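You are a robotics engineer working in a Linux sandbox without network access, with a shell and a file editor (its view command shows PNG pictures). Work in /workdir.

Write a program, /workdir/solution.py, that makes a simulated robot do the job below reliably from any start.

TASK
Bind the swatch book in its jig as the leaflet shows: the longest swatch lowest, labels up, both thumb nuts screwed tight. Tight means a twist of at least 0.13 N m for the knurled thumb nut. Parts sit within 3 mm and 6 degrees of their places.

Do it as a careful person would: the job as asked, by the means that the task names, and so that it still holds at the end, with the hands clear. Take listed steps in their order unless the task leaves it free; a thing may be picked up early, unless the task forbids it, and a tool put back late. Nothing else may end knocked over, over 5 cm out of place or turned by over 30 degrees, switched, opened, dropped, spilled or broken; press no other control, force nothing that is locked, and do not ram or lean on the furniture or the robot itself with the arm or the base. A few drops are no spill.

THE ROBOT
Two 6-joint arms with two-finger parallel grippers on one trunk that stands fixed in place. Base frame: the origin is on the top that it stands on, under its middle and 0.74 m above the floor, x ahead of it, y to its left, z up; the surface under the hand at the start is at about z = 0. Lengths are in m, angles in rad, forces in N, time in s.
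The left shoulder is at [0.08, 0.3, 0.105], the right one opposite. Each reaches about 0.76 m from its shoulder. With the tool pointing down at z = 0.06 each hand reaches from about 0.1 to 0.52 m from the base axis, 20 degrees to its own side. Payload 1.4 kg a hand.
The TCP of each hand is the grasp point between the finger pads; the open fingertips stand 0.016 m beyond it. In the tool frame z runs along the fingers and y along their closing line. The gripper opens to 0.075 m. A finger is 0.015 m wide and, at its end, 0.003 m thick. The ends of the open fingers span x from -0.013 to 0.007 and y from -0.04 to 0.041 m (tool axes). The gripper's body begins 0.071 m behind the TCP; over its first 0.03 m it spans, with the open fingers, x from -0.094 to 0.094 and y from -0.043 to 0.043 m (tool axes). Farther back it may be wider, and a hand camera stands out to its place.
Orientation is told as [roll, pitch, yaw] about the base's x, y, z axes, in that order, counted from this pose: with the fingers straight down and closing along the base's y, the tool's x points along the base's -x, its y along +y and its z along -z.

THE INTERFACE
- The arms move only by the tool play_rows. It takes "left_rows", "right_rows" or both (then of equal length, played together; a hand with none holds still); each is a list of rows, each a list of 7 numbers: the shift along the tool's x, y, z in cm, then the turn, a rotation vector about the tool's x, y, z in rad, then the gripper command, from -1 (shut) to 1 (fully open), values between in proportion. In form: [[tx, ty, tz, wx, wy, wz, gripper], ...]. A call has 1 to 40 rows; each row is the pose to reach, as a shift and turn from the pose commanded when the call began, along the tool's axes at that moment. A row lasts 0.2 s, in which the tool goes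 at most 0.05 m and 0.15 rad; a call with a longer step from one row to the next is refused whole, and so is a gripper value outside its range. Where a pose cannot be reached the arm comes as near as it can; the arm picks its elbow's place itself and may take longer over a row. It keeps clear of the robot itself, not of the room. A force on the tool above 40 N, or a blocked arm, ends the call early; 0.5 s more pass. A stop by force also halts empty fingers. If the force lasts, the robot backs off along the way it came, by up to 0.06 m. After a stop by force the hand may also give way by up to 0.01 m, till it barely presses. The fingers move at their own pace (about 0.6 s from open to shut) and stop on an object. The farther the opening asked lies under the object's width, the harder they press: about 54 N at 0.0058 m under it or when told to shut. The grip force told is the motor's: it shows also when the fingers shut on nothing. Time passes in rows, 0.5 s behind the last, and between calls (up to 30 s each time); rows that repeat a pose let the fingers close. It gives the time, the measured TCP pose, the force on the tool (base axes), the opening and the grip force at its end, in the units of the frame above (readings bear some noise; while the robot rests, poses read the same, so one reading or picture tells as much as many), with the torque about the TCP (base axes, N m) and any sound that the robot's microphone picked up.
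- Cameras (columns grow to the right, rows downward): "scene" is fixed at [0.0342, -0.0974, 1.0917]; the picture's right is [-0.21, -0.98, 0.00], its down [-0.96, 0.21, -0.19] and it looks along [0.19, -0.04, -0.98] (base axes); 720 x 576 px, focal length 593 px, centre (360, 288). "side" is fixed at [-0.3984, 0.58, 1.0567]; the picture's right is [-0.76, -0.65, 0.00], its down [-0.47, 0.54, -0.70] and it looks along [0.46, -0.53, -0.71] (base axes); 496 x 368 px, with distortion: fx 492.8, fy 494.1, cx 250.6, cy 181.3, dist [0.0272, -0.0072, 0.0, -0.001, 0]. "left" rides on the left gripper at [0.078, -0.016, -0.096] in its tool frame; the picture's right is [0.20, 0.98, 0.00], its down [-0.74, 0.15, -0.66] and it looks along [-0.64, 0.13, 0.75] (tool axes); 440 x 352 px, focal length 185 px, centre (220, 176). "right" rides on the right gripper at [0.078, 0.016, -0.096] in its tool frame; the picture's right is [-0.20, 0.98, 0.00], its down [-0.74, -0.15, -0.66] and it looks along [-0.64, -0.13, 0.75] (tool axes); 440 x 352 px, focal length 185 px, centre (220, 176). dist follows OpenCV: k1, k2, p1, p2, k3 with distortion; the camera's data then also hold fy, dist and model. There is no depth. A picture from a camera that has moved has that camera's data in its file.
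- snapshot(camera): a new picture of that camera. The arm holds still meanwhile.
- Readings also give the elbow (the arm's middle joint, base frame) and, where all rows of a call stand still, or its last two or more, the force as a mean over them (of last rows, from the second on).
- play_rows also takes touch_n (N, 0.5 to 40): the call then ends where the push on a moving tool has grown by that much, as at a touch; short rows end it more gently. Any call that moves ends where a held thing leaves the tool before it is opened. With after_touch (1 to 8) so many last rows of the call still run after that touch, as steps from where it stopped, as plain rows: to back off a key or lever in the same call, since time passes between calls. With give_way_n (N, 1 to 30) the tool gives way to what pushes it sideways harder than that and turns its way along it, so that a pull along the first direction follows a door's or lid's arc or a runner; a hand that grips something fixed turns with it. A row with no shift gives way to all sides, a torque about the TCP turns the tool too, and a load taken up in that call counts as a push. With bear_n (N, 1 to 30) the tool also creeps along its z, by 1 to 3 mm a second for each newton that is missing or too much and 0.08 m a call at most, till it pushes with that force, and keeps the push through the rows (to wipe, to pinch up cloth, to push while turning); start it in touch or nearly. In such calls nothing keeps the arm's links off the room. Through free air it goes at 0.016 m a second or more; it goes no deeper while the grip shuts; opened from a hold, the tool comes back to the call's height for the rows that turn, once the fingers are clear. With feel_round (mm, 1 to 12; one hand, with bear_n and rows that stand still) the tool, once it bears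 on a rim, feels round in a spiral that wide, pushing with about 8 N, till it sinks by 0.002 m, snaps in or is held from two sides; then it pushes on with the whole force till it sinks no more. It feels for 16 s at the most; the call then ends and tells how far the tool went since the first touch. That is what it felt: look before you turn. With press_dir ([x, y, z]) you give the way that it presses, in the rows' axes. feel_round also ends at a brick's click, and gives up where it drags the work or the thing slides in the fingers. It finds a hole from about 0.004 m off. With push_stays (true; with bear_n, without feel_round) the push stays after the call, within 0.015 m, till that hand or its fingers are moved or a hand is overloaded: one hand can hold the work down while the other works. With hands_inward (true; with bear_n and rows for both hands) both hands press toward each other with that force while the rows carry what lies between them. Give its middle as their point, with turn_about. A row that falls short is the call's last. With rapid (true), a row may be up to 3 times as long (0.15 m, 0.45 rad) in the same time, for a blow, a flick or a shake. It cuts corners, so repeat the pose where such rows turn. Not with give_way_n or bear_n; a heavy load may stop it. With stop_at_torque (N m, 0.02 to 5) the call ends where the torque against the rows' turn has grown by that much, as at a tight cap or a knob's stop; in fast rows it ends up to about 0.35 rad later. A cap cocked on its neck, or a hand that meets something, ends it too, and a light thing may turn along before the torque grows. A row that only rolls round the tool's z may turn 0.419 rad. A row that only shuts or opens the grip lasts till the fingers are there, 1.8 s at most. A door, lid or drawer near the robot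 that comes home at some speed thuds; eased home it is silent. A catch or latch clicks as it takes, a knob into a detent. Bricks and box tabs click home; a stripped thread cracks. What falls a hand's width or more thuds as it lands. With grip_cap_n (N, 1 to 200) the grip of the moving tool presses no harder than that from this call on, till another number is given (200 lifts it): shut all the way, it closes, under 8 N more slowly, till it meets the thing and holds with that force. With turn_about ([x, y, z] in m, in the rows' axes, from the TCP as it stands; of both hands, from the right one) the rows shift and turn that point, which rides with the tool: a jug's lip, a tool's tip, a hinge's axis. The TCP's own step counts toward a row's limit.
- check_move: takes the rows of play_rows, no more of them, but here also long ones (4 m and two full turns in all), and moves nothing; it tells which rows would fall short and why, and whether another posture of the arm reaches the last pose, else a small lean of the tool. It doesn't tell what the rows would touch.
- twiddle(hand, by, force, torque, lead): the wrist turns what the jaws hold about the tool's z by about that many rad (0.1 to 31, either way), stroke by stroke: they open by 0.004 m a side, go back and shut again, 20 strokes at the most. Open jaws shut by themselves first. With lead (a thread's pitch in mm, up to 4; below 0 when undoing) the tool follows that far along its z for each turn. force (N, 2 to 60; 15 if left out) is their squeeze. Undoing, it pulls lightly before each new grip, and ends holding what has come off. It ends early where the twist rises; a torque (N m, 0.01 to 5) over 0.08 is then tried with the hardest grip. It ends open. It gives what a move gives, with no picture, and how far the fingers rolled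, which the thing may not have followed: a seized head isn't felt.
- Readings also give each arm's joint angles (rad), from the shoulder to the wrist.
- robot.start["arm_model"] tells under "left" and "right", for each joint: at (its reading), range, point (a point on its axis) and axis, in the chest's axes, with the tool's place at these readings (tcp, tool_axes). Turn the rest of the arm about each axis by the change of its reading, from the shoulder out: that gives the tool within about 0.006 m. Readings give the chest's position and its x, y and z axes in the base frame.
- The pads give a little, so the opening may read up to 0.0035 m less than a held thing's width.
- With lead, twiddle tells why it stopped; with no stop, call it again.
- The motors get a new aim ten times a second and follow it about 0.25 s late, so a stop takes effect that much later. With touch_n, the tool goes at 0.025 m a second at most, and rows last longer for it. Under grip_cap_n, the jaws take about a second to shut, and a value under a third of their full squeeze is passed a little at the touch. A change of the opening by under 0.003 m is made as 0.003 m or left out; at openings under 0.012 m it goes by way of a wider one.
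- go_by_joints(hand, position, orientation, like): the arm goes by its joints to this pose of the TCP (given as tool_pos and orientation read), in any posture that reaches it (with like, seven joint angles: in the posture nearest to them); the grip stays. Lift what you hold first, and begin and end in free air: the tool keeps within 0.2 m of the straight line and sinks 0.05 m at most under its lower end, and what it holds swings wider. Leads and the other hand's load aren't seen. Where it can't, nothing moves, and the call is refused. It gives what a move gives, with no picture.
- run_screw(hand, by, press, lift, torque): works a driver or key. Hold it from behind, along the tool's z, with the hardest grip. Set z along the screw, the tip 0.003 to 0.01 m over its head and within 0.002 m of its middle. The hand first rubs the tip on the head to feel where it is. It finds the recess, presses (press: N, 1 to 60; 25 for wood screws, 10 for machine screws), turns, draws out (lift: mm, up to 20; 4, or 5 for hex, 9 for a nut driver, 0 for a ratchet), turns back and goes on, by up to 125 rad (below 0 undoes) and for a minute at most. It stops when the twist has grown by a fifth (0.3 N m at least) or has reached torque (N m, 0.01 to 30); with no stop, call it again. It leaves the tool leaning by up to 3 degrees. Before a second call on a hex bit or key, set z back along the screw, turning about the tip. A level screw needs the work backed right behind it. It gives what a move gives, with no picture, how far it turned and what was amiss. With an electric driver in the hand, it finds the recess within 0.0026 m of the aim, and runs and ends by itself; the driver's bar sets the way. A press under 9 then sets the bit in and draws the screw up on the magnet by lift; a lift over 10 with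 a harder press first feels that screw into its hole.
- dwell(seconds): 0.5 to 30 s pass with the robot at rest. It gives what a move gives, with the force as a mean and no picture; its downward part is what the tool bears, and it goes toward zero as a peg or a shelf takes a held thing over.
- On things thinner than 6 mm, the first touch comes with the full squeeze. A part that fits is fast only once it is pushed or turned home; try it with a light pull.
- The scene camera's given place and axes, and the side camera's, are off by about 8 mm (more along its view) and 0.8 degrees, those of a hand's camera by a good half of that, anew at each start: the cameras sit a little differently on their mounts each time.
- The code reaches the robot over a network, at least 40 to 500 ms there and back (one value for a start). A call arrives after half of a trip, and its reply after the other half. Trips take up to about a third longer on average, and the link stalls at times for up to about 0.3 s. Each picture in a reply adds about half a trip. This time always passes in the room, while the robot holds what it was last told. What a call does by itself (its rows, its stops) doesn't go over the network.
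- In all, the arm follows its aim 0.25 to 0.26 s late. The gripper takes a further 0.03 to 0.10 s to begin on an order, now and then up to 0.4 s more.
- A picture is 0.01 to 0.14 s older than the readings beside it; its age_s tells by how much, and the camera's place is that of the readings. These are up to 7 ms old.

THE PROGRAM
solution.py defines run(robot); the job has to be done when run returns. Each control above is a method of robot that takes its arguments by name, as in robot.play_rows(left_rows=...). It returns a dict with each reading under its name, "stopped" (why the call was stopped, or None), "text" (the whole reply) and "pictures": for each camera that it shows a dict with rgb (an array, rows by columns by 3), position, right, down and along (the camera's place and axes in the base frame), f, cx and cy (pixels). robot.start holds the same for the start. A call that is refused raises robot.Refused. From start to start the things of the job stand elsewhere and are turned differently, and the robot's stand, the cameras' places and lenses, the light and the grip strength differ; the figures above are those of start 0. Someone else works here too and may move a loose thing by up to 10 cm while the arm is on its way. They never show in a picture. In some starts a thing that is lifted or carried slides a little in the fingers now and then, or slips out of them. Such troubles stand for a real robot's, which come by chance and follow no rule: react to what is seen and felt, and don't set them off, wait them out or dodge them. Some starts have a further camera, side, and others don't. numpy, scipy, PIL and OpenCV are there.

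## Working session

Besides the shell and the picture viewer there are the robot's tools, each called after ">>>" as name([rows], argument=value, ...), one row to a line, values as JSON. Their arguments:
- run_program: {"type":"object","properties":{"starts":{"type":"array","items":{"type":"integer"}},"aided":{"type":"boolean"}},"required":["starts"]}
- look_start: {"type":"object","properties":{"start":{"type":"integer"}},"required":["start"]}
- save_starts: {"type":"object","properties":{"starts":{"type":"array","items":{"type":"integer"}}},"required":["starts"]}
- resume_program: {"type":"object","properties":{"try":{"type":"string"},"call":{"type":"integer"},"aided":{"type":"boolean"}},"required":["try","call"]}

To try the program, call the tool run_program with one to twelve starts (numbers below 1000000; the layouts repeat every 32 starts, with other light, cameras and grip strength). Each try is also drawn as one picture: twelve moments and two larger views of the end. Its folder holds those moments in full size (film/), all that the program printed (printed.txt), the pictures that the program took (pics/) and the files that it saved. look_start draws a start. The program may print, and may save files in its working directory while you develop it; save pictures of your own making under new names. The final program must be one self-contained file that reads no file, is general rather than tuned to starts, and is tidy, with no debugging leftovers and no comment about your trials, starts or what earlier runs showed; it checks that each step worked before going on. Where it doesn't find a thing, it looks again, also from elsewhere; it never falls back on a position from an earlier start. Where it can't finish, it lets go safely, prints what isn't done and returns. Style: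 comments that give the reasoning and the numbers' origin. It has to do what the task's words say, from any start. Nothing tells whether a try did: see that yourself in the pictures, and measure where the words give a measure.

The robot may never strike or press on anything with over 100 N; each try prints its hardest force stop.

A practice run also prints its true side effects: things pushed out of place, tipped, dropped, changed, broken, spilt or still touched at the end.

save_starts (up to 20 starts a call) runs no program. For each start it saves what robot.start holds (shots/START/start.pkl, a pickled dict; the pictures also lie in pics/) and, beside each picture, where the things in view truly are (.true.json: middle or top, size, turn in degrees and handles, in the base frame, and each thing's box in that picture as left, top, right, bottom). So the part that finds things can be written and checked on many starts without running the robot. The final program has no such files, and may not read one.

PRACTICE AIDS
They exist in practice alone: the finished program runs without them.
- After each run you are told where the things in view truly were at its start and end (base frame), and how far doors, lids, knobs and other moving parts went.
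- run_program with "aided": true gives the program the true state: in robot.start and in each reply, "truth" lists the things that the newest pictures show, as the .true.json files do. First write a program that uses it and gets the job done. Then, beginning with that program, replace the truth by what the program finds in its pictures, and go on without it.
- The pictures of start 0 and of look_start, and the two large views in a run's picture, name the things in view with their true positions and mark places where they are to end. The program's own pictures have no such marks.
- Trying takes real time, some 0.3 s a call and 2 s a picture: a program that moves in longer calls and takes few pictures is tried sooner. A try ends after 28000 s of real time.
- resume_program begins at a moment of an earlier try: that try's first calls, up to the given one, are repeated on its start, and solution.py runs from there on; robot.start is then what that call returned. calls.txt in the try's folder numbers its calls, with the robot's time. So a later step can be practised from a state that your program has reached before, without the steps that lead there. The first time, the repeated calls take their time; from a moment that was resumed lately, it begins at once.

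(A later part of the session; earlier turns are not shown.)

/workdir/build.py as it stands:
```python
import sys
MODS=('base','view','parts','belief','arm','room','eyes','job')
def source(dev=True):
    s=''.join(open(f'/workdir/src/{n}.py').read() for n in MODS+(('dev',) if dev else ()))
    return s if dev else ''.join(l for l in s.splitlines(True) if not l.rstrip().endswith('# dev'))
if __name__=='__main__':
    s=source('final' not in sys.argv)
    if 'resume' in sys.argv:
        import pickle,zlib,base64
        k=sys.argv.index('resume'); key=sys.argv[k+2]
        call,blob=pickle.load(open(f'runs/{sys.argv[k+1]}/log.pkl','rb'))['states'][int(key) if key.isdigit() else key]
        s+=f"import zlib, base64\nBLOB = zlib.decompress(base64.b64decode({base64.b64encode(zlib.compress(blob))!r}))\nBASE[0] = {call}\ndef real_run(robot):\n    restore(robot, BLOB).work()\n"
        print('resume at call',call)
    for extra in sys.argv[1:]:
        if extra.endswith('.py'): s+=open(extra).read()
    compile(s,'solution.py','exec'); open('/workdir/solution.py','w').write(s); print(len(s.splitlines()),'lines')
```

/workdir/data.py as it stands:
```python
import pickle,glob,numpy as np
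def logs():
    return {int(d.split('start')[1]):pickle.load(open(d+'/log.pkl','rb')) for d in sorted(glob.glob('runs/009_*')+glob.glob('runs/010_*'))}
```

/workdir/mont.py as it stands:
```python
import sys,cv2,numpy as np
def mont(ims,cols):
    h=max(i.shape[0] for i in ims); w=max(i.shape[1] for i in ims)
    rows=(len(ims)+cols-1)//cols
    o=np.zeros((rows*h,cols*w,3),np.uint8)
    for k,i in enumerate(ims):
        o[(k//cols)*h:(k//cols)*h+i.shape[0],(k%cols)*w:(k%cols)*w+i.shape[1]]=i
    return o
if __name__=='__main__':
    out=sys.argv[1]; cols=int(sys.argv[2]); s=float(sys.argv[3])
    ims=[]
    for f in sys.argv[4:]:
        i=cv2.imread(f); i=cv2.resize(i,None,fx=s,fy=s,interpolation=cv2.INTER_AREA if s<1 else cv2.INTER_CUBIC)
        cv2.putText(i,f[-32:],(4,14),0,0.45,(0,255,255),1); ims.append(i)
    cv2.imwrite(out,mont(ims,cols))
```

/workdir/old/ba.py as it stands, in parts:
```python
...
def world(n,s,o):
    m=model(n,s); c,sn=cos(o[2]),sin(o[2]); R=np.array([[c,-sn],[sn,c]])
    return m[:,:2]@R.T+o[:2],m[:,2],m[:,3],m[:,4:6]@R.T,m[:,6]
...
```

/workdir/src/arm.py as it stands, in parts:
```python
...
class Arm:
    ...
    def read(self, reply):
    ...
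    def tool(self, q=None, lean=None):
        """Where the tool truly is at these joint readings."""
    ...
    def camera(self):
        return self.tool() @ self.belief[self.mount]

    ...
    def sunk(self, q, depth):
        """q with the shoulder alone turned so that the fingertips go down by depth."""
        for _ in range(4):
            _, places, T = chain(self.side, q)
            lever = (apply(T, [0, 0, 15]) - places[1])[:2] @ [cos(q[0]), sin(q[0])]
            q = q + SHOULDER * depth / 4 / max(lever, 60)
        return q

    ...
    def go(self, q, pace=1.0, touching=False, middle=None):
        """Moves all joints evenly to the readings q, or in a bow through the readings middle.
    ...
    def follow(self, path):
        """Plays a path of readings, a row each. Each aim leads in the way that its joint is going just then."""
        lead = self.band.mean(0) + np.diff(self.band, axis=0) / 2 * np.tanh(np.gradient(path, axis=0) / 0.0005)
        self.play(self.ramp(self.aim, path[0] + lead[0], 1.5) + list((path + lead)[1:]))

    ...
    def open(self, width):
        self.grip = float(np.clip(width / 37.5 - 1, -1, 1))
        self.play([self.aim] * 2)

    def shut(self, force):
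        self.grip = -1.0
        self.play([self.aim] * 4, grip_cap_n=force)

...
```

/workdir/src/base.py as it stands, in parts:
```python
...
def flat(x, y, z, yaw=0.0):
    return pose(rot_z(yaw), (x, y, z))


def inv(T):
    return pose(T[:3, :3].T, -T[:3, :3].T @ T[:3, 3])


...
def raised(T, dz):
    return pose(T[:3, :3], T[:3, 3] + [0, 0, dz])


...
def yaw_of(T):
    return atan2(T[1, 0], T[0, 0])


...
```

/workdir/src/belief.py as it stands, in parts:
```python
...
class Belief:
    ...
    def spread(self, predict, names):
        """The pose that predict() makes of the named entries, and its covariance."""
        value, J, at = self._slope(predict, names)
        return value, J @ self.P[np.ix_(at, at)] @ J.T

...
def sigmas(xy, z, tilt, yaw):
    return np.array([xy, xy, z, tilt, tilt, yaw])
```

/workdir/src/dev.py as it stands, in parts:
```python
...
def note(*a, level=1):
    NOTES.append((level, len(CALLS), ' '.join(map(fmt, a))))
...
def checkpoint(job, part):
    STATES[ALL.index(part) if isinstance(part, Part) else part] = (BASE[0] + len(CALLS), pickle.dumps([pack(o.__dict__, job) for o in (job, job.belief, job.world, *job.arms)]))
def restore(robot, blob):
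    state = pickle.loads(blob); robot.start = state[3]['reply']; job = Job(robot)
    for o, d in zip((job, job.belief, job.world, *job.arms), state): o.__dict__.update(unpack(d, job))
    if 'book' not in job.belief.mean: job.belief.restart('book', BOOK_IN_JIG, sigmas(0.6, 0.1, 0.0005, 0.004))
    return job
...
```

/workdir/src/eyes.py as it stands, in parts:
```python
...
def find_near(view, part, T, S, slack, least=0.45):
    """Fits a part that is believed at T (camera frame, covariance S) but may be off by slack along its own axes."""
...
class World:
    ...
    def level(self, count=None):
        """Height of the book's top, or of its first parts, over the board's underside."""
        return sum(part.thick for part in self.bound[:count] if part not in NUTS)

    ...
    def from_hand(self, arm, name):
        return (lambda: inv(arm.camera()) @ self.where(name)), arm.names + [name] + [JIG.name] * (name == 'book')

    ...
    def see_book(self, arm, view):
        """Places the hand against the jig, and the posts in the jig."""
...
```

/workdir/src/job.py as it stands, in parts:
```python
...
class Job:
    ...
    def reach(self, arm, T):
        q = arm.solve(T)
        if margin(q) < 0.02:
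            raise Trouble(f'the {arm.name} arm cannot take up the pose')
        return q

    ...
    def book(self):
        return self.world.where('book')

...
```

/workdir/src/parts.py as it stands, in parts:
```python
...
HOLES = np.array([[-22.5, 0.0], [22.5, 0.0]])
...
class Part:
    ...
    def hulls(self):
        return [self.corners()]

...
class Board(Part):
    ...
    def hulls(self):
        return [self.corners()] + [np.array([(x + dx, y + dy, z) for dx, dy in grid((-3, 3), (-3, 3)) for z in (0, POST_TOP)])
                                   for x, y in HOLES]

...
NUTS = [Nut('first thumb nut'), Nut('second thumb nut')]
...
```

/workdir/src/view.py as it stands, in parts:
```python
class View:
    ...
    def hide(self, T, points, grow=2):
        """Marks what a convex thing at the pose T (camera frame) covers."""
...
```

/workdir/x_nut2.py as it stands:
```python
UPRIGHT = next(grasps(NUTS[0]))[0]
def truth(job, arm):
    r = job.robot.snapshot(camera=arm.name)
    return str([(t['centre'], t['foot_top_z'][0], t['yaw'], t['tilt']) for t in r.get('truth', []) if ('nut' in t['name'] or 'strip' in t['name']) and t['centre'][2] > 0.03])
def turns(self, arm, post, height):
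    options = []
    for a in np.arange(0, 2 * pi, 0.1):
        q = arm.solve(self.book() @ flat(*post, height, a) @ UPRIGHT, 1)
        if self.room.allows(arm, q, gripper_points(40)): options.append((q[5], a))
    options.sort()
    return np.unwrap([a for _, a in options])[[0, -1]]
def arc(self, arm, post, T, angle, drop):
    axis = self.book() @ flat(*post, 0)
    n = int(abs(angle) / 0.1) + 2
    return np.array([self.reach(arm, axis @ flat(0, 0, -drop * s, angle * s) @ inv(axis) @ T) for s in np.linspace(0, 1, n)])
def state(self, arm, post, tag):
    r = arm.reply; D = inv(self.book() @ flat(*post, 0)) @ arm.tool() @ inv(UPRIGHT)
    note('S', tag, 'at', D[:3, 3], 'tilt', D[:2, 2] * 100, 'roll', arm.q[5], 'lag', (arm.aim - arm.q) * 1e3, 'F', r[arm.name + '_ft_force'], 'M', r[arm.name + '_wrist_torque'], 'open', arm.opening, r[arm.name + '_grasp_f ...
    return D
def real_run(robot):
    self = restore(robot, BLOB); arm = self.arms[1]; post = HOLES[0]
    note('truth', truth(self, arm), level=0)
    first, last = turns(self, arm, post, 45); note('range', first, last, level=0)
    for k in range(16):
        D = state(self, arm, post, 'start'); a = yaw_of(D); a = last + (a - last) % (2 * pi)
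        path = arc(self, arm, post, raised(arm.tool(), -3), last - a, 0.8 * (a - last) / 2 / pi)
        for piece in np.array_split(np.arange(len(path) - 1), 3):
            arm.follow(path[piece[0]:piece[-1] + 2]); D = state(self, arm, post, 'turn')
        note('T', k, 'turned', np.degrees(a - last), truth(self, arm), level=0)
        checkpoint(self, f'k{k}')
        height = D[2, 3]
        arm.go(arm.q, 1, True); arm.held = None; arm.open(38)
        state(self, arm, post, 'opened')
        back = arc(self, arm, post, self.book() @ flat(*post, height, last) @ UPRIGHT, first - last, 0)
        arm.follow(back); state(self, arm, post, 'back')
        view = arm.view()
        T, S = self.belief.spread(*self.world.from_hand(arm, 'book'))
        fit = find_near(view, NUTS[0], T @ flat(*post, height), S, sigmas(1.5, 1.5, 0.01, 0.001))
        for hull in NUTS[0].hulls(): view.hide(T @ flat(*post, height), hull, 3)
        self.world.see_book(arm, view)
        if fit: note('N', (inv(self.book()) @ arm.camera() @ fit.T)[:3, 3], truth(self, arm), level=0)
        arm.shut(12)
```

```bash
cd /workdir; grep '^0' runs/017_start33/notes.txt | sed -n '27,75p'| cut -c1-200; python vw.py 017_start33 11 22 33 43 54 65 z3 "c(120,320,60,250)" n3
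```

```text
0 34 S start at [-1.62 0.74 51.4] tilt [0.09 -1.34] roll -2.00 lag [-5.7 -25.8 6.7 -9.2 -9.8 -15.8] F [2.1 4.7 0.50] M [-0.03 -0.01 -0.10] open 19.4 12.5 
0 35 S turn at [2.5 4.3 51.1] tilt [-1.64 -0.57] roll -0.64 lag [-6.1 19.5 -12.3 14.5 -15.0 30.9] F [-5.2 -4.6 0.40] M [0.04 0.16 0.13] open 19.4 12.5 
0 36 S turn at [6.0 1.11 51.8] tilt [-2.9 -0.05] roll 0.60 lag [-4.1 -30.6 20.6 -5.5 11.7 39.9] F [8.4 6.6 3.6] M [-0.09 0.06 0.12] open 19.4 12.1 
0 37 S turn at [1.16 -3.6 50.4] tilt [-0.47 0.65] roll 1.94 lag [6.3 -27.1 12.2 -11.1 21.2 41.3] F [6.7 4.3 2.0] M [-0.13 -0.11 0.09] open 19.4 12.3 
0 38 T 3 turned 239.9 [([0.342, -0.05, 0.05], 0.048, -91.0, 0), ([0.319, -0.05, 0.062], 0.056, -96.0, 0)]
0 40 S opened at [1.50 -4.2 50.2] tilt [-0.37 0.72] roll 1.95 lag [-0.06 -4.6 -10.3 3.7 -0.08 -13.8] F [-1.50 -1.10 -0.30] M [0.03 -0.04 -0.07] open 38.2 0.00 
0 42 S back at [0.76 -1.09 53.0] tilt [-0.99 0.33] roll -1.97 lag [-7.1 -35.7 21.3 -20.7 5.4 -41.5] F [5.3 7.3 1.60] M [-0.09 0.04 -0.09] open 38.2 0.10 
0 44 S start at [1.09 0.06 53.2] tilt [-1.09 -0.04] roll -2.00 lag [-3.9 -34.9 20.9 -17.5 5.7 -14.6] F [3.6 5.4 1.30] M [-0.08 0.01 -0.07] open 18.4 11.8 
0 45 S turn at [0.27 -1.54 52.0] tilt [-0.08 1.27] roll -0.64 lag [-6.2 26.2 -26.8 14.8 11.6 28.0] F [-6.8 -7.4 -0.80] M [-0.09 -0.03 0.09] open 18.4 12.5 
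0 46 S turn at [-0.04 -0.22 52.4] tilt [0.18 -0.09] roll 0.60 lag [-7.5 -36.1 21.8 -19.2 13.8 36.9] F [6.9 5.8 2.9] M [-0.07 -0.06 0.10] open 18.4 12.3 
0 47 S turn at [-0.40 1.09 51.8] tilt [-0.64 -1.62] roll 1.94 lag [2.0 -29.6 12.6 -9.1 -1.76 43.7] F [6.0 5.3 1.10] M [-0.16 -0.02 0.07] open 18.4 12.1 
0 48 T 4 turned 240.0 [([0.342, -0.051, 0.051], 0.049, -91.0, 0), ([0.32, -0.05, 0.061], 0.055, 37.0, 0)]
0 50 S opened at [0.08 0.96 51.6] tilt [-0.49 -1.68] roll 1.95 lag [0.15 -5.9 -9.1 3.8 -2.8 -13.2] F [-0.50 -0.40 -0.40] M [-0.03 -0.03 -0.07] open 38.2 0.00 
0 52 S back at [-1.03 1.81 53.9] tilt [0.39 -0.98] roll -1.98 lag [-6.1 -36.7 24.3 -21.4 -10.2 -31.1] F [5.5 7.4 2.0] M [-0.06 0.15 -0.07] open 38.2 0.00 
0 54 N [-20.0 -0.91 47.0] [([0.342, -0.051, 0.051], 0.049, -91.0, 0), ([0.32, -0.05, 0.061], 0.055, 36.0, 0)]
0 55 S start at [-2.3 2.0 54.8] tilt [0.13 -1.52] roll -2.00 lag [-5.7 -26.5 14.3 -14.7 -10.2 -16.0] F [3.4 5.8 0.20] M [-0.05 0.08 -0.07] open 0.00 3.9 
0 56 S turn at [3.6 4.3 53.4] tilt [-1.96 -0.61] roll -0.64 lag [-7.3 22.4 -21.0 20.1 -14.8 28.6] F [-7.3 -7.1 -3.5] M [0.15 0.03 0.06] open 0.00 3.8 
0 57 S turn at [4.0 -0.87 54.1] tilt [-1.27 0.21] roll 0.60 lag [-4.3 -33.6 17.9 -15.5 1.09 39.1] F [7.3 7.5 2.4] M [0.00 0.01 0.12] open 0.00 4.2 
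0 58 S turn at [-1.33 -4.1 53.6] tilt [0.66 0.96] roll 1.94 lag [1.73 -32.5 18.1 -21.8 16.0 39.2] F [7.3 3.8 3.1] M [-0.14 0.06 0.12] open 0.00 3.7 
0 59 T 5 turned 240.0 [([0.342, -0.051, 0.051], 0.049, -91.0, 0), ([0.32, -0.05, 0.061], 0.055, 36.0, 0)]
0 61 S opened at [0.73 -3.8 53.5] tilt [0.33 0.71] roll 1.95 lag [1.03 -6.3 -8.8 9.1 0.74 -15.8] F [0.60 1.30 -0.50] M [-0.03 0.01 -0.09] open 38.1 0.00 
0 63 S back at [0.97 0.10 56.0] tilt [-1.14 -0.57] roll -1.99 lag [-6.7 -29.4 13.6 -11.1 0.54 -29.6] F [4.1 7.6 1.40] M [-0.06 0.07 -0.10] open 38.1 0.00 
0 65 N [-19.1 -0.96 48.0] [([0.342, -0.051, 0.051], 0.049, -91.0, 0), ([0.32, -0.05, 0.061], 0.055, 36.0, 0)]
0 66 S start at [0.34 0.67 56.0] tilt [-1.03 -0.63] roll -2.00 lag [-6.2 -28.4 12.3 -10.7 0.65 -17.5] F [3.5 5.8 1.20] M [-0.06 0.05 -0.07] open 0.00 8.6 
0 67 S turn at [0.31 0.84 54.1] tilt [-0.15 0.58] roll -0.65 lag [-6.5 24.4 -25.6 16.5 -4.1 36.1] F [-7.6 -7.3 -4.1] M [0.08 -0.07 0.12] open 0.00 8.1 
0 68 S turn at [0.04 -0.66 54.1] tilt [0.06 0.52] roll 0.60 lag [-7.6 -34.7 15.0 -15.1 14.4 31.9] F [7.0 7.2 2.6] M [-0.12 0.05 0.09] open 0.00 8.8 
0 69 S turn at [-0.83 -0.15 55.5] tilt [0.01 -0.47] roll 1.95 lag [-0.49 -32.0 21.3 -21.2 18.2 32.3] F [8.1 5.2 0.80] M [-0.14 -0.02 0.09] open 0.00 8.7 
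0 70 T 6 turned 240.0 [([0.342, -0.051, 0.051], 0.049, -91.0, 0), ([0.32, -0.05, 0.061], 0.055, 36.0, 0)]
0 72 S opened at [0.47 0.11 55.6] tilt [-0.16 -0.60] roll 1.96 lag [-0.78 -7.0 -8.0 6.4 0.35 -16.2] F [-0.10 0.20 -1.20] M [0.02 -0.03 -0.12] open 38.1 0.10 
0 74 S back at [-1.53 0.49 57.8] tilt [-0.24 -0.74] roll -1.97 lag [-8.0 -29.8 16.1 -17.2 -4.9 -42.1] F [5.3 8.2 3.4] M [-0.06 0.08 -0.11] open 38.1 0.00 
0 76 N [-18.7 -1.80 49.9] [([0.342, -0.051, 0.051], 0.049, -91.0, 0), ([0.32, -0.05, 0.061], 0.055, 36.0, 0)]
0 77 S start at [-1.62 1.58 57.9] tilt [-0.24 -0.78] roll -2.00 lag [-8.0 -28.9 15.5 -16.4 -4.1 -19.2] F [3.3 5.7 1.40] M [-0.02 0.06 -0.08] open 0.00 9.6 
0 78 S turn at [0.19 3.9 54.9] tilt [-0.53 -0.54] roll -0.64 lag [-9.1 27.3 -33.7 26.2 -19.7 26.4] F [-7.9 -8.1 -3.7] M [0.12 0.04 0.11] open 0.00 9.8 
0 79 S turn at [1.53 -0.10 55.4] tilt [-0.18 -0.18] roll 0.60 lag [-6.3 -35.5 12.9 -13.4 0.22 32.2] F [8.4 7.9 1.90] M [-0.03 0.05 0.08] open 0.00 10.1 
0 80 S turn at [-1.28 -2.4 56.0] tilt [0.03 -0.05] roll 1.94 lag [0.95 -31.5 13.9 -15.0 13.0 36.0] F [7.7 6.0 2.6] M [-0.11 0.01 0.08] open 0.00 9.8 
0 81 T 7 turned 240.0 [([0.342, -0.051, 0.051], 0.049, -91.0, 0), ([0.32, -0.05, 0.061], 0.055, 36.0, 0)]
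0 83 S opened at [0.44 -2.1 55.6] tilt [-0.26 -0.26] roll 1.96 lag [-1.04 -5.6 -10.3 10.1 0.19 -17.0] F [0.00 0.20 -1.50] M [0.05 -0.05 -0.09] open 38.1 0.10 
0 85 S back at [-0.86 0.62 58.0] tilt [-0.46 -0.48] roll -1.97 lag [-8.0 -33.7 17.9 -16.9 -1.67 -40.4] F [5.5 7.8 2.9] M [-0.09 0.09 -0.09] open 38.1 0.00 
0 87 S start at [-0.60 0.22 57.8] tilt [-0.66 -0.79] roll -2.00 lag [-4.1 -27.0 8.6 -10.0 -3.3 -18.9] F [3.3 6.5 1.00] M [-0.06 0.01 -0.07] open 0.00 10.0 
0 88 S turn at [0.47 1.54 56.4] tilt [-0.66 -0.52] roll -0.65 lag [-4.0 31.1 -33.2 25.2 -15.2 37.4] F [-7.1 -5.8 -1.50] M [0.12 -0.01 0.10] open 0.00 10.0 
0 89 S turn at [0.83 0.58 55.7] tilt [0.20 0.28] roll 0.61 lag [-5.8 -39.0 19.5 -18.0 8.9 31.7] F [7.9 6.6 1.60] M [-0.09 0.07 0.08] open 0.00 10.2 
0 90 S turn at [-1.13 -1.09 57.0] tilt [0.16 -0.36] roll 1.94 lag [0.24 -28.7 14.4 -17.7 16.4 37.7] F [6.8 4.7 1.90] M [-0.12 0.01 0.12] open 0.00 9.9 
0 91 T 8 turned 239.8 [([0.342, -0.051, 0.051], 0.049, -91.0, 0), ([0.32, -0.05, 0.061], 0.055, 36.0, 0)]
0 93 S opened at [-0.28 -0.84 57.1] tilt [0.12 -0.38] roll 1.96 lag [-2.2 -6.0 -8.1 4.8 1.73 -19.1] F [0.50 0.90 0.00] M [0.00 0.01 -0.10] open 38.1 0.10 
0 95 S back at [-0.69 0.97 59.3] tilt [-0.31 -0.82] roll -1.98 lag [-7.5 -32.9 18.8 -16.6 -4.7 -38.5] F [4.7 7.8 1.80] M [-0.07 0.09 -0.08] open 38.1 0.10 
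0 97 S start at [-0.60 2.2 58.9] tilt [-0.32 -0.88] roll -2.00 lag [-6.4 -32.6 17.3 -14.1 -5.1 -17.1] F [4.2 6.0 1.00] M [0.00 0.06 -0.07] open 0.00 9.2 
0 98 S turn at [2.6 2.3 56.4] tilt [-0.29 -0.19] roll -0.65 lag [-5.0 20.3 -22.3 17.3 -21.1 36.8] F [-7.7 -6.4 -3.9] M [0.14 0.03 0.06] open 0.00 8.4 
0 99 S turn at [1.84 -0.72 57.4] tilt [-0.28 -0.17] roll 0.60 lag [-5.4 -37.9 20.3 -16.3 0.90 37.1] F [8.0 6.5 2.2] M [-0.06 0.08 0.10] open 0.00 9.1 
0 100 S turn at [-1.10 -2.4 57.8] tilt [-0.19 -0.20] roll 1.94 lag [4.0 -29.9 14.5 -13.5 14.1 38.1] F [7.2 4.3 2.4] M [-0.11 0.03 0.07] open 0.00 8.7 
```

```bash
cd /workdir; python - <<'E'
s=open('x_nut2.py').read()
s=s[:s.index('def real_run')]+'''def real_run(robot):
    self = restore(robot, BLOB); arm = self.arms[1]; post = HOLES[0]
    first, last = turns(self, arm, post, 45); note('range', first, last, level=0)
    height = self.world.level()
    for k, force in enumerate((10, 10, 10, 10, 10, 10, 10, 15, 20, 25, 30, 40, 200, 200)):
        arm.go(arm.q, 1, True); arm.held = None; arm.open(38)
        back = arc(self, arm, post, self.book() @ flat(*post, height + 0.5, last) @ UPRIGHT, first - last, 0)
        arm.follow(back); state(self, arm, post, 'back')
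        view = arm.view()
        T, S = self.belief.spread(*self.world.from_hand(arm, 'book'))
        fit = find_near(view, NUTS[0], T @ flat(*post, height), S, sigmas(1.0, 2.5, 0.01, 0.001))
        for hull in NUTS[0].hulls(): view.hide(T @ flat(*post, height), hull, 3)
        self.world.see_book(arm, view)
        if fit: note('N', (inv(self.book()) @ arm.camera() @ fit.T)[:3, 3], truth(self, arm), level=0)
        for _ in range(2):
            goal = self.book() @ flat(*post, height + 0.5, first) @ UPRIGHT
            if np.abs((inv(goal) @ arm.tool())[:3, 3]).max() < 1.5: break
            arm.go(self.reach(arm, goal), 0.6); state(self, arm, post, 'fix')
        arm.shut(force)
        D = state(self, arm, post, 'start'); a = yaw_of(D); a = last + (a - last) % (2 * pi)
        path = arc(self, arm, post, raised(arm.tool(), -4), last - a, 1.0 * (a - last) / 2 / pi)
        for piece in np.array_split(np.arange(len(path) - 1), 3):
            arm.follow(path[piece[0]:piece[-1] + 2]); D = state(self, arm, post, 'turn')
            if 'sound' in arm.reply['text']: note('SOUND', arm.reply['text'][-200:], level=0)
        note('T', k, force, 'turned', np.degrees(a - last), truth(self, arm), level=0)
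        checkpoint(self, f'k{k}')
    arm.go(arm.q, 1, True); arm.open(38); arm.go(arm.sunk(arm.q, -25), 0.5); arm.view()
'''
open('x_nut2.py','w').write(s)
E
python build.py resume 017_start33 k3 x_nut2.py
```

```text
resume at call 632
1707 lines
```

>>> resume_program(try="017_start33", call=632, aided=true)

```text
start 33: the program ran to its end; ended at 1351 s after 167 calls; force stops 0; side effects: none; picture: runs/018_start33/film.png
truly, at the start (base frame, m): back board middle [0.347, 0.168, 0.025], turned -5.0 degrees; black swatch card middle [0.266, -0.323, 0.014], turned -93.0 degrees; blue swatch card middle [0.19, 0.181, 0.014], turned -99.0 degrees; green swatch card middle [0.217, 0.349, 0.014], turned -99.0 degrees; red swatch card middle [0.276, -0.154, 0.014], turned -93.0 degrees; orange swatch card middle [0.204, 0.265, 0.014], turned -99.0 degrees; yellow swatch card middle [0.261, -0.408, 0.014], turned -93.0 degrees; pink swatch card middle [0.177, 0.097, 0.014], turned -99.0 degrees; white swatch card middle [0.138, -0.096, 0.002], turned 19.0 degrees; header card middle [0.435, -0.173, 0.014], turned -107.0 degrees; binding strip middle [0.413, -0.25, 0.014], turned -107.0 degrees; knurled thumb nut middle [0.412, -0.427, 0.007], turned -2.0 degrees; knurled thumb nut middle [0.453, -0.414, 0.007], turned -97.0 degrees; ribbed rest middle [0.425, -0.207, 0.006], turned -107.0 degrees; ribbed rest middle [0.269, -0.279, 0.006], turned -93.0 degrees; ribbed rest middle [0.197, 0.22, 0.006], turned -99.0 degrees
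truly, at the end (base frame, m): back board middle [0.301, -0.05, 0.035], turned -90.0 degrees; black swatch card middle [0.292, -0.05, 0.016], turned -91.0 degrees; blue swatch card middle [0.297, -0.05, 0.02], turned -91.0 degrees; green swatch card middle [0.303, -0.05, 0.024], turned -91.0 degrees; red swatch card middle [0.31, -0.049, 0.028], turned -90.0 degrees; orange swatch card middle [0.315, -0.05, 0.032], turned -90.0 degrees; yellow swatch card middle [0.322, -0.051, 0.036], turned -90.0 degrees; pink swatch card middle [0.328, -0.05, 0.04], turned -90.0 degrees; white swatch card middle [0.334, -0.051, 0.044], turned -91.0 degrees; header card middle [0.342, -0.051, 0.047], turned -91.0 degrees; binding strip middle [0.342, -0.051, 0.051], turned -92.0 degrees; knurled thumb nut middle [0.412, -0.427, 0.007], turned -2.0 degrees; knurled thumb nut middle [0.32, -0.05, 0.059], turned -107.0 degrees; ribbed rest middle [0.425, -0.207, 0.006], turned -107.0 degrees; ribbed rest middle [0.269, -0.277, 0.006], turned -93.0 degrees; binding leaflet middle [0.597, -0.004, 0.133], turned -89.0 degrees
calls 167 troubles 0 []
```

```bash
cd /workdir; grep -E '^0 [0-9]+ (T|N|SOUND) ' runs/018_start33/notes.txt | cut -c1-150; grep -E '^0 [0-9]+ (S|T) ' runs/018_start33/notes.txt | sed -e 's/lag \[[^]]* \([^ ]*\)\]/rl \1/' -e 's/F \[[^]]*\]//' -e 's/M \[[^ ]* [^ ]* /Mz [/' | cut -c1-110 | sed -n '20,200p' | grep -v -E 'back|fix'
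```

```text
0 6 N [-21.8 0.15 44.0] [([0.342, -0.05, 0.05], 0.048, -91.0, 0), ([0.319, -0.05, 0.062], 0.056, -97.0, 0)]
0 13 T 0 10 turned 239.3 [([0.341, -0.051, 0.051], 0.049, -91.0, 0), ([0.319, -0.051, 0.061], 0.055, 34.0, 0)]
0 19 N [-22.5 -0.74 43.8] [([0.341, -0.051, 0.051], 0.049, -91.0, 0), ([0.319, -0.051, 0.061], 0.055, 34.0, 0)]
0 26 T 1 10 turned 240.1 [([0.342, -0.051, 0.051], 0.049, -91.0, 0), ([0.32, -0.051, 0.061], 0.054, 154.0, 0)]
0 32 N [-20.5 -1.65 43.1] [([0.342, -0.051, 0.051], 0.049, -91.0, 0), ([0.32, -0.05, 0.061], 0.054, 153.0, 0)]
0 37 T 2 10 turned 239.5 [([0.342, -0.05, 0.051], 0.049, -91.0, 0), ([0.32, -0.05, 0.06], 0.054, -73.0, 0)]
0 43 N [-21.8 0.21 42.4] [([0.342, -0.05, 0.051], 0.049, -91.0, 0), ([0.32, -0.05, 0.06], 0.054, -74.0, 0)]
0 50 T 3 10 turned 239.4 [([0.341, -0.051, 0.051], 0.049, -90.0, 0), ([0.319, -0.05, 0.06], 0.053, 48.0, 0)]
0 56 N [-22.2 -0.29 42.2] [([0.342, -0.051, 0.051], 0.049, -91.0, 0), ([0.32, -0.05, 0.06], 0.053, 47.0, 0)]
0 62 T 4 10 turned 239.4 [([0.342, -0.051, 0.051], 0.049, -91.0, 0), ([0.319, -0.05, 0.059], 0.053, -67.0, 0)]
0 68 N [-23.0 -0.33 41.1] [([0.342, -0.051, 0.051], 0.049, -91.0, 0), ([0.319, -0.05, 0.059], 0.053, -67.0, 0)]
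0 74 T 5 10 turned 240.0 [([0.342, -0.051, 0.051], 0.049, -91.0, 0), ([0.32, -0.05, 0.059], 0.053, -68.0, 0)]
0 80 N [-23.0 0.23 40.6] [([0.342, -0.051, 0.051], 0.049, -91.0, 0), ([0.32, -0.05, 0.059], 0.053, -68.0, 0)]
0 85 T 6 10 turned 239.8 [([0.342, -0.051, 0.051], 0.049, -91.0, 0), ([0.32, -0.05, 0.059], 0.053, -68.0, 0)]
0 91 N [-22.8 -0.06 41.1] [([0.342, -0.051, 0.051], 0.049, -91.0, 0), ([0.32, -0.05, 0.059], 0.053, -68.0, 0)]
0 96 T 7 15 turned 239.5 [([0.342, -0.051, 0.051], 0.049, -91.0, 0), ([0.32, -0.05, 0.059], 0.053, -70.0, 0)]
0 102 N [-22.1 -0.21 42.5] [([0.342, -0.051, 0.051], 0.049, -91.0, 0), ([0.32, -0.05, 0.059], 0.053, -70.0, 0)]
0 107 T 8 20 turned 239.8 [([0.342, -0.051, 0.051], 0.049, -91.0, 0), ([0.32, -0.05, 0.059], 0.053, -73.0, 0)]
0 113 N [-22.5 -0.42 41.4] [([0.342, -0.051, 0.051], 0.049, -91.0, 0), ([0.32, -0.05, 0.059], 0.053, -73.0, 0)]
0 118 T 9 25 turned 239.5 [([0.342, -0.051, 0.051], 0.049, -91.0, 0), ([0.32, -0.05, 0.059], 0.053, -79.0, 0)]
0 124 N [-22.6 -0.40 41.4] [([0.342, -0.051, 0.051], 0.049, -91.0, 0), ([0.32, -0.05, 0.059], 0.053, -79.0, 0)]
0 129 T 10 30 turned 239.8 [([0.342, -0.051, 0.051], 0.049, -91.0, 0), ([0.32, -0.05, 0.059], 0.053, -86.0, 0)]
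0 135 N [-22.7 0.05 41.3] [([0.342, -0.051, 0.051], 0.049, -91.0, 0), ([0.32, -0.05, 0.059], 0.053, -86.0, 0)]
0 140 T 11 40 turned 239.7 [([0.342, -0.051, 0.051], 0.049, -92.0, 0), ([0.32, -0.05, 0.059], 0.053, -93.0, 0)]
0 146 N [-22.9 0.02 40.8] [([0.342, -0.051, 0.051], 0.049, -91.0, 0), ([0.32, -0.05, 0.059], 0.053, -93.0, 0)]
0 152 T 12 200 turned 239.5 [([0.342, -0.051, 0.051], 0.049, -92.0, 0), ([0.32, -0.05, 0.059], 0.053, -105.0, 0)]
0 158 N [-22.2 -0.31 42.0] [([0.342, -0.051, 0.051], 0.049, -92.0, 0), ([0.32, -0.05, 0.059], 0.053, -105.0, 0)]
0 163 T 13 200 turned 239.7 [([0.342, -0.051, 0.051], 0.049, -92.0, 0), ([0.32, -0.05, 0.059], 0.053, -107.0, 0)]
0 35 S turn at [3.0 0.19 44.0] tilt [-1.16 -0.99] roll 0.60 rl 40.4  Mz [0.07] open 19.2 9.3 
0 36 S turn at [-0.27 0.69 43.0] tilt [-0.47 -1.16] roll 1.94 rl 43.2  Mz [0.11] open 18.9 7.7 
0 37 T 2 10 turned 239.5 [([0.342, -0.05, 0.051], 0.049, -91.0, 0), ([0.32, -0.05, 0.06], 0.054, -73.0, 0)]
0 46 S start at [-0.26 -1.29 43.1] tilt [0.29 0.22] roll -1.99 rl 12.1  Mz [0.03] open 19.4 13.9 
0 47 S turn at [0.32 0.46 42.5] tilt [-0.08 -0.11] roll -0.65 rl 41.3  Mz [0.11] open 19.4 13.6 
0 48 S turn at [1.22 -0.11 42.8] tilt [-1.18 -0.40] roll 0.61 rl 39.4  Mz [0.08] open 19.4 13.8 
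0 49 S turn at [-0.51 -0.29 41.8] tilt [-0.76 0.40] roll 1.95 rl 44.2  Mz [0.11] open 19.4 13.4 
0 50 T 3 10 turned 239.4 [([0.341, -0.051, 0.051], 0.049, -90.0, 0), ([0.319, -0.05, 0.06], 0.053, 48.0, 0)]
0 58 S start at [0.62 -0.03 44.1] tilt [-0.46 0.03] roll -1.99 rl -19.7  Mz [-0.12] open 19.2 13.2 
0 59 S turn at [-0.02 -0.47 43.5] tilt [-0.15 0.36] roll -0.65 rl 42.5  Mz [0.09] open 19.2 13.0 
0 60 S turn at [0.50 -0.37 43.2] tilt [-0.47 -0.00] roll 0.60 rl 39.0  Mz [0.08] open 19.0 7.4 
0 61 S turn at [-0.98 1.40 41.0] tilt [-0.43 -0.31] roll 1.94 rl 47.2  Mz [0.18] open 19.4 9.6 
0 62 T 4 10 turned 239.4 [([0.342, -0.051, 0.051], 0.049, -91.0, 0), ([0.319, -0.05, 0.059], 0.053, -67.0, 0)]
0 70 S start at [-0.46 0.07 42.8] tilt [-0.02 -0.16] roll -2.00 rl -15.9  Mz [-0.12] open 19.6 12.0 
0 71 S turn at [0.34 -0.58 41.8] tilt [0.02 -0.03] roll -0.66 rl 42.2  Mz [0.14] open 19.6 12.0 
0 72 S turn at [0.85 -0.29 41.3] tilt [-0.12 -0.21] roll 0.60 rl 39.2  Mz [0.10] open 19.0 10.0 
0 73 S turn at [-0.52 -0.76 40.0] tilt [-0.11 -0.23] roll 1.93 rl 51.1  Mz [0.28] open 19.2 10.5 
0 74 T 5 10 turned 240.0 [([0.342, -0.051, 0.051], 0.049, -91.0, 0), ([0.32, -0.05, 0.059], 0.053, -68.0, 0)]
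0 81 S start at [-0.71 0.06 44.1] tilt [0.23 0.20] roll -1.99 rl -17.2  Mz [-0.11] open 19.4 14.3 
0 82 S turn at [0.68 0.75 43.5] tilt [-0.22 -0.56] roll -0.64 rl 29.2  Mz [0.11] open 19.6 9.9 
0 83 S turn at [0.98 -0.90 42.7] tilt [-0.49 -0.76] roll 0.60 rl 36.1  Mz [0.12] open 19.2 8.3 
0 84 S turn at [-0.45 0.15 41.6] tilt [-0.49 -0.73] roll 1.94 rl 44.9  Mz [0.20] open 19.2 8.4 
0 85 T 6 10 turned 239.8 [([0.342, -0.051, 0.051], 0.049, -91.0, 0), ([0.32, -0.05, 0.059], 0.053, -68.0, 0)]
0 92 S start at [-0.29 0.21 43.4] tilt [0.23 -0.30] roll -1.99 rl -19.5  Mz [-0.06] open 19.6 12.0 
0 93 S turn at [0.55 -0.99 42.4] tilt [-0.58 -0.13] roll -0.65 rl 42.6  Mz [0.16] open 19.6 12.2 
0 94 S turn at [0.27 -0.24 42.1] tilt [-0.94 -0.39] roll 0.60 rl 37.9  Mz [0.13] open 19.0 10.3 
0 95 S turn at [-0.72 -0.37 41.0] tilt [-0.29 0.13] roll 1.94 rl 44.6  Mz [0.21] open 18.9 11.6 
0 96 T 7 15 turned 239.5 [([0.342, -0.051, 0.051], 0.049, -91.0, 0), ([0.32, -0.05, 0.059], 0.053, -70.0, 0)]
0 103 S start at [0.21 -0.29 43.1] tilt [0.01 0.54] roll -1.99 rl -18.5  Mz [-0.07] open 19.4 18.4 
0 104 S turn at [0.21 -1.33 42.7] tilt [0.58 0.29] roll -0.67 rl 51.2  Mz [0.22] open 19.4 19.2 
0 105 S turn at [0.23 -0.90 42.6] tilt [-0.36 -0.65] roll 0.60 rl 41.2  Mz [0.14] open 19.0 18.0 
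0 106 S turn at [-0.29 -0.85 41.2] tilt [-0.42 -0.29] roll 1.94 rl 48.9  Mz [0.27] open 18.9 16.0 
0 107 T 8 20 turned 239.8 [([0.342, -0.051, 0.051], 0.049, -91.0, 0), ([0.32, -0.05, 0.059], 0.053, -73.0, 0)]
0 114 S start at [0.26 -0.55 43.6] tilt [0.05 0.16] roll -1.99 rl -19.4  Mz [-0.08] open 19.0 24.5 
0 115 S turn at [0.76 -1.02 43.2] tilt [0.22 0.15] roll -0.67 rl 60.0  Mz [0.32] open 19.2 24.8 
0 116 S turn at [0.24 -0.99 43.2] tilt [-0.55 -0.57] roll 0.59 rl 51.4  Mz [0.24] open 19.2 25.5 
0 117 S turn at [-0.45 -0.88 42.1] tilt [-0.40 -0.28] roll 1.93 rl 55.2  Mz [0.15] open 18.9 24.1 
0 118 T 9 25 turned 239.5 [([0.342, -0.051, 0.051], 0.049, -91.0, 0), ([0.32, -0.05, 0.059], 0.053, -79.0, 0)]
0 125 S start at [0.26 -0.26 43.8] tilt [-0.09 0.04] roll -2.00 rl -15.7  Mz [-0.11] open 18.5 30.3 
0 126 S turn at [0.39 0.70 43.3] tilt [-0.27 -0.16] roll -0.67 rl 60.7  Mz [0.42] open 18.7 30.4 
0 127 S turn at [-0.12 -0.97 43.7] tilt [-0.88 -0.66] roll 0.58 rl 64.0  Mz [0.35] open 19.0 32.6 
0 128 S turn at [-1.01 0.95 42.6] tilt [-0.82 -0.58] roll 1.93 rl 57.4  Mz [0.29] open 19.0 32.6 
0 129 T 10 30 turned 239.8 [([0.342, -0.051, 0.051], 0.049, -91.0, 0), ([0.32, -0.05, 0.059], 0.053, -86.0, 0)
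0 136 S start at [-0.05 -0.75 43.2] tilt [0.25 0.40] roll -1.99 rl -16.9  Mz [-0.12] open 18.4 35.7 
0 137 S turn at [0.73 0.43 43.1] tilt [-0.25 -0.30] roll -0.67 rl 58.8  Mz [0.39] open 18.4 36.5 
0 138 S turn at [1.14 -0.30 43.5] tilt [-1.31 -1.01] roll 0.56 rl 79.8  Mz [0.49] open 18.5 37.4 
0 139 S turn at [-0.29 -0.27 42.0] tilt [-1.69 -0.19] roll 1.91 rl 74.3  Mz [0.40] open 19.0 39.6 
0 140 T 11 40 turned 239.7 [([0.342, -0.051, 0.051], 0.049, -92.0, 0), ([0.32, -0.05, 0.059], 0.053, -93.0, 0)
0 148 S start at [1.29 -0.40 43.4] tilt [-0.49 0.16] roll -1.99 rl -20.3  Mz [-0.08] open 18.5 52.4 
0 149 S turn at [0.49 -1.42 43.3] tilt [-0.14 0.53] roll -0.68 rl 68.3  Mz [0.34] open 18.9 52.5 
0 150 S turn at [0.80 -0.36 43.7] tilt [-0.21 -0.26] roll 0.59 rl 53.1  Mz [0.20] open 18.4 52.6 
0 151 S turn at [-0.99 1.00 42.9] tilt [-1.10 -0.83] roll 1.91 rl 78.8  Mz [0.52] open 18.4 51.6 
0 152 T 12 200 turned 239.5 [([0.342, -0.051, 0.051], 0.049, -92.0, 0), ([0.32, -0.05, 0.059], 0.053, -105.0, 
0 159 S start at [-1.03 0.25 43.1] tilt [-0.09 0.14] roll -1.99 rl -22.2  Mz [-0.13] open 18.9 52.2 
0 160 S turn at [0.71 1.08 42.9] tilt [0.10 0.32] roll -0.68 rl 70.2  Mz [0.42] open 18.9 52.0 
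0 161 S turn at [1.16 -0.75 42.9] tilt [-0.25 -0.24] roll 0.59 rl 53.0  Mz [0.25] open 18.5 51.8 
0 162 S turn at [-0.04 -0.73 42.0] tilt [-1.54 -1.25] roll 1.92 rl 67.8  Mz [0.43] open 18.4 52.3 
0 163 T 13 200 turned 239.7 [([0.342, -0.051, 0.051], 0.049, -92.0, 0), ([0.32, -0.05, 0.059], 0.053, -107.0, 
```

```bash
cd /workdir; cat t_self.py; cat t_self2.py; cat t_plan.py
```

```text
import pickle,re,build,collections
exec(build.source())
D=pickle.load(open('runs/015_start33/self.pkl','rb'))+pickle.load(open('runs/015_start36/self.pkl','rb'))
ok=[];bad=[];why=collections.Counter()
for side,qs,t in D:
    m=re.search(r'\(rows? (\d+)[^:]*: ([^;)]*)',t); k=int(m.group(1))-1 if m else len(qs)
    if m:
        m2=re.search(r'fall short: rows? (\d+)',t); k=int(m2.group(1))-1
    why[m.group(2) if m else t[:40]]+=1
    if 'refused' in t: continue
    ok+=[(side,q) for q in qs[2:k]]
    if m and k>2 and ('body' in m.group(2) or 'itself' in m.group(2)): bad.append((side,qs[k],qs[k-1],abs(qs[k][0]-qs[k-1][0])>.02))
if __name__=='__main__':
    print(why,len(ok),len(bad)); print([t for _,_,t in D[:6]])
    import matplotlib; matplotlib.use('Agg')
from t_self import *
from scipy.optimize import least_squares
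np.set_printoptions(precision=0,suppress=True,linewidth=200)
def prep(L):
    C=[chain(s,q) for s,q in L]; side=np.array([s for s,_ in L]); P=np.array([c[1] for c in C]); T=np.array([c[2] for c in C])
    M=np.ones((len(L),3)); M[:,1]=side
    return P*M[:,None],T[:,:3,:3]*M[:,:,None]*M[:,None,:],T[:,:3,3]*M
Bd=prep([(s,(a+b)/2) for s,a,b,_ in bad]); Ok=prep(ok[::7])
isarc=np.array([abs(hypot(*(forward(s,a)[:2,3]-[60,300*s]))-hypot(*(forward(s,b)[:2,3]-[60,300*s])))<.1 for s,a,b,_ in bad]); print(isarc.sum())
def seg(X,a,b):
    d=b-a; t=np.clip(((X-a)*d).sum(-1)/(d*d).sum(-1),0,1); return np.linalg.norm(X-a-t[...,None]*d,axis=-1)
def gaps(p,D):
    P,R,t=D; S=p[:4*N].reshape(N,4); rb,hb,ru,px,rp,rw,rf,rs,ro=p[4*N:]
    X=np.einsum('nij,kj->nki',R,S[:,:3])+t[:,None]; X=np.concatenate([X,P[:,4:5],P[:,3:4],(P[:,3:4]*2+P[:,2:3])/3],1); r=np.r_[S[:,3],rw,rf,rf]
    g=[np.hypot(X[...,0]-px,X[...,1])-r-rp, seg(X,np.array([60,300,0.]),np.array([60,300,hb]))-r-rb, (seg(X,P[:,1:2],P[:,2:3])-r-ru)+np.r_[np.zeros(N),999,999,999], np.linalg.norm(X-P[:,1:2],axis=-1)-r-rs,seg(X,np.array([60,-300,0.]),np.array([60,-300,105]))-r-ro]
    return np.stack(g,1)
best=None; rng=np.random.default_rng(0)
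for trial in range(16):
    S0=np.array([[84,-19,-81,20],[87,-18,-114,22],[-30,30,-53,35],[-30,-30,-53,35],[-70,-30,-86,22],[-70,30,-86,22],[0,35,0,15],[0,-35,0,15]],float); N=len(S0)
    p0=np.r_[S0.ravel(),45,60,22,0,20,35,25,38,60]; p1=p0+rng.normal(0,10,len(p0))*(trial>0)
    f=lambda p:np.r_[gaps(p,Bd).min((1,2)),np.minimum(gaps(p,Ok).min((1,2)),0),(p-p0)/4]
    r=least_squares(f,p1,loss='soft_l1',f_scale=4,max_nfev=30)
    if best is None or r.cost<best.cost: best=r
p=best.x; print(best.cost); print(p[:4*N].reshape(N,4),p[4*N:]); g=gaps(p,Bd); m=g.min((1,2))
for k in (False,True): print('arc',k,np.percentile(m[isarc==k],[0,1,5,25,50,75,95,99,100]))
print(collections.Counter(divmod(int(i),g.shape[2]) for i in g.reshape(len(g),-1).argmin(1)))
print('ok',np.percentile(gaps(p,Ok).min((1,2)),[0,.1,1,5]))
for i in np.argsort(-m)[:8]: print(m[i].round(),isarc[i],Bd[2][i],np.degrees(bad[i][1]),bad[i][0])
from data import *
import sys,time,build,os
exec(build.source())
from mont import mont
L=logs(); ims=[]
class R:
    Refused=Exception
    def __init__(s,start): s.start=start
for s in list(map(int,sys.argv[1:])) or L:
    e=L[s]['log'][0]; J=Job(R(e['read'])); w=J.world; t0=time.time(); v=View(e['pic'],[])
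    w.find_jig(v)
    for p in SEARCH_ORDER: w.find_in_scene(v,p)
    cl=bare_table(v,J.belief['scene']); out=[]
    im=v.rgb[...,::-1].astype(np.uint8).copy(); P=at_height(grid(np.arange(0,640,8.),np.arange(-720,720,8.)),0)
    for uv in v.pixel(apply(inv(J.belief['scene']),P[cl(P)>12])): cv2.circle(im,tuple(map(int,uv)),0,(0,255,0),-1)
    for p in [BOARD]+STACK+NUTS:
        if p not in w.lying: out.append(p.name[:3]+' MISSING'); w.bound.append(p); continue
        o=J.pickings(p); b=w.lies_on(p) or w.lies_on(JIG)
        if not o: out.append(p.name[:3]+' UNREACH')
        else:
            c,a,G,d,ob=o[0]; t=f"{p.name[:3]} {a.name[0]}{np.degrees(asin(-G[0,2])):.0f}{'f' if G[0,0]>0 else ''} {c:.1f}"+(' ON' if b else '')+(' OB '+ob.name[:3] if ob else '')
            if not d or b is p:
                sp=J.free_spot(a,p,G,cl); t+=' RELAY' if sp is not None else ' NOSPOT'
                if sp is not None: cv2.polylines(im,[v.pixel(apply(inv(J.belief['scene'])@sp,at_height(p.rim,0))).astype(np.int32)],True,(0,0,255),1)
            out.append(t)
        w.lying.remove(p)
        if p is BOARD: J.belief.restart(BOARD.name,J.book(),sigmas(1,1,.01,.01))
        w.bound.append(p)
    print(s,J.belief['jig'][:2,3].round(),', '.join(out),f'{time.time()-t0:.0f}s',flush=True); cv2.imwrite(f'v/plan{s}.png',im[:480])
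```

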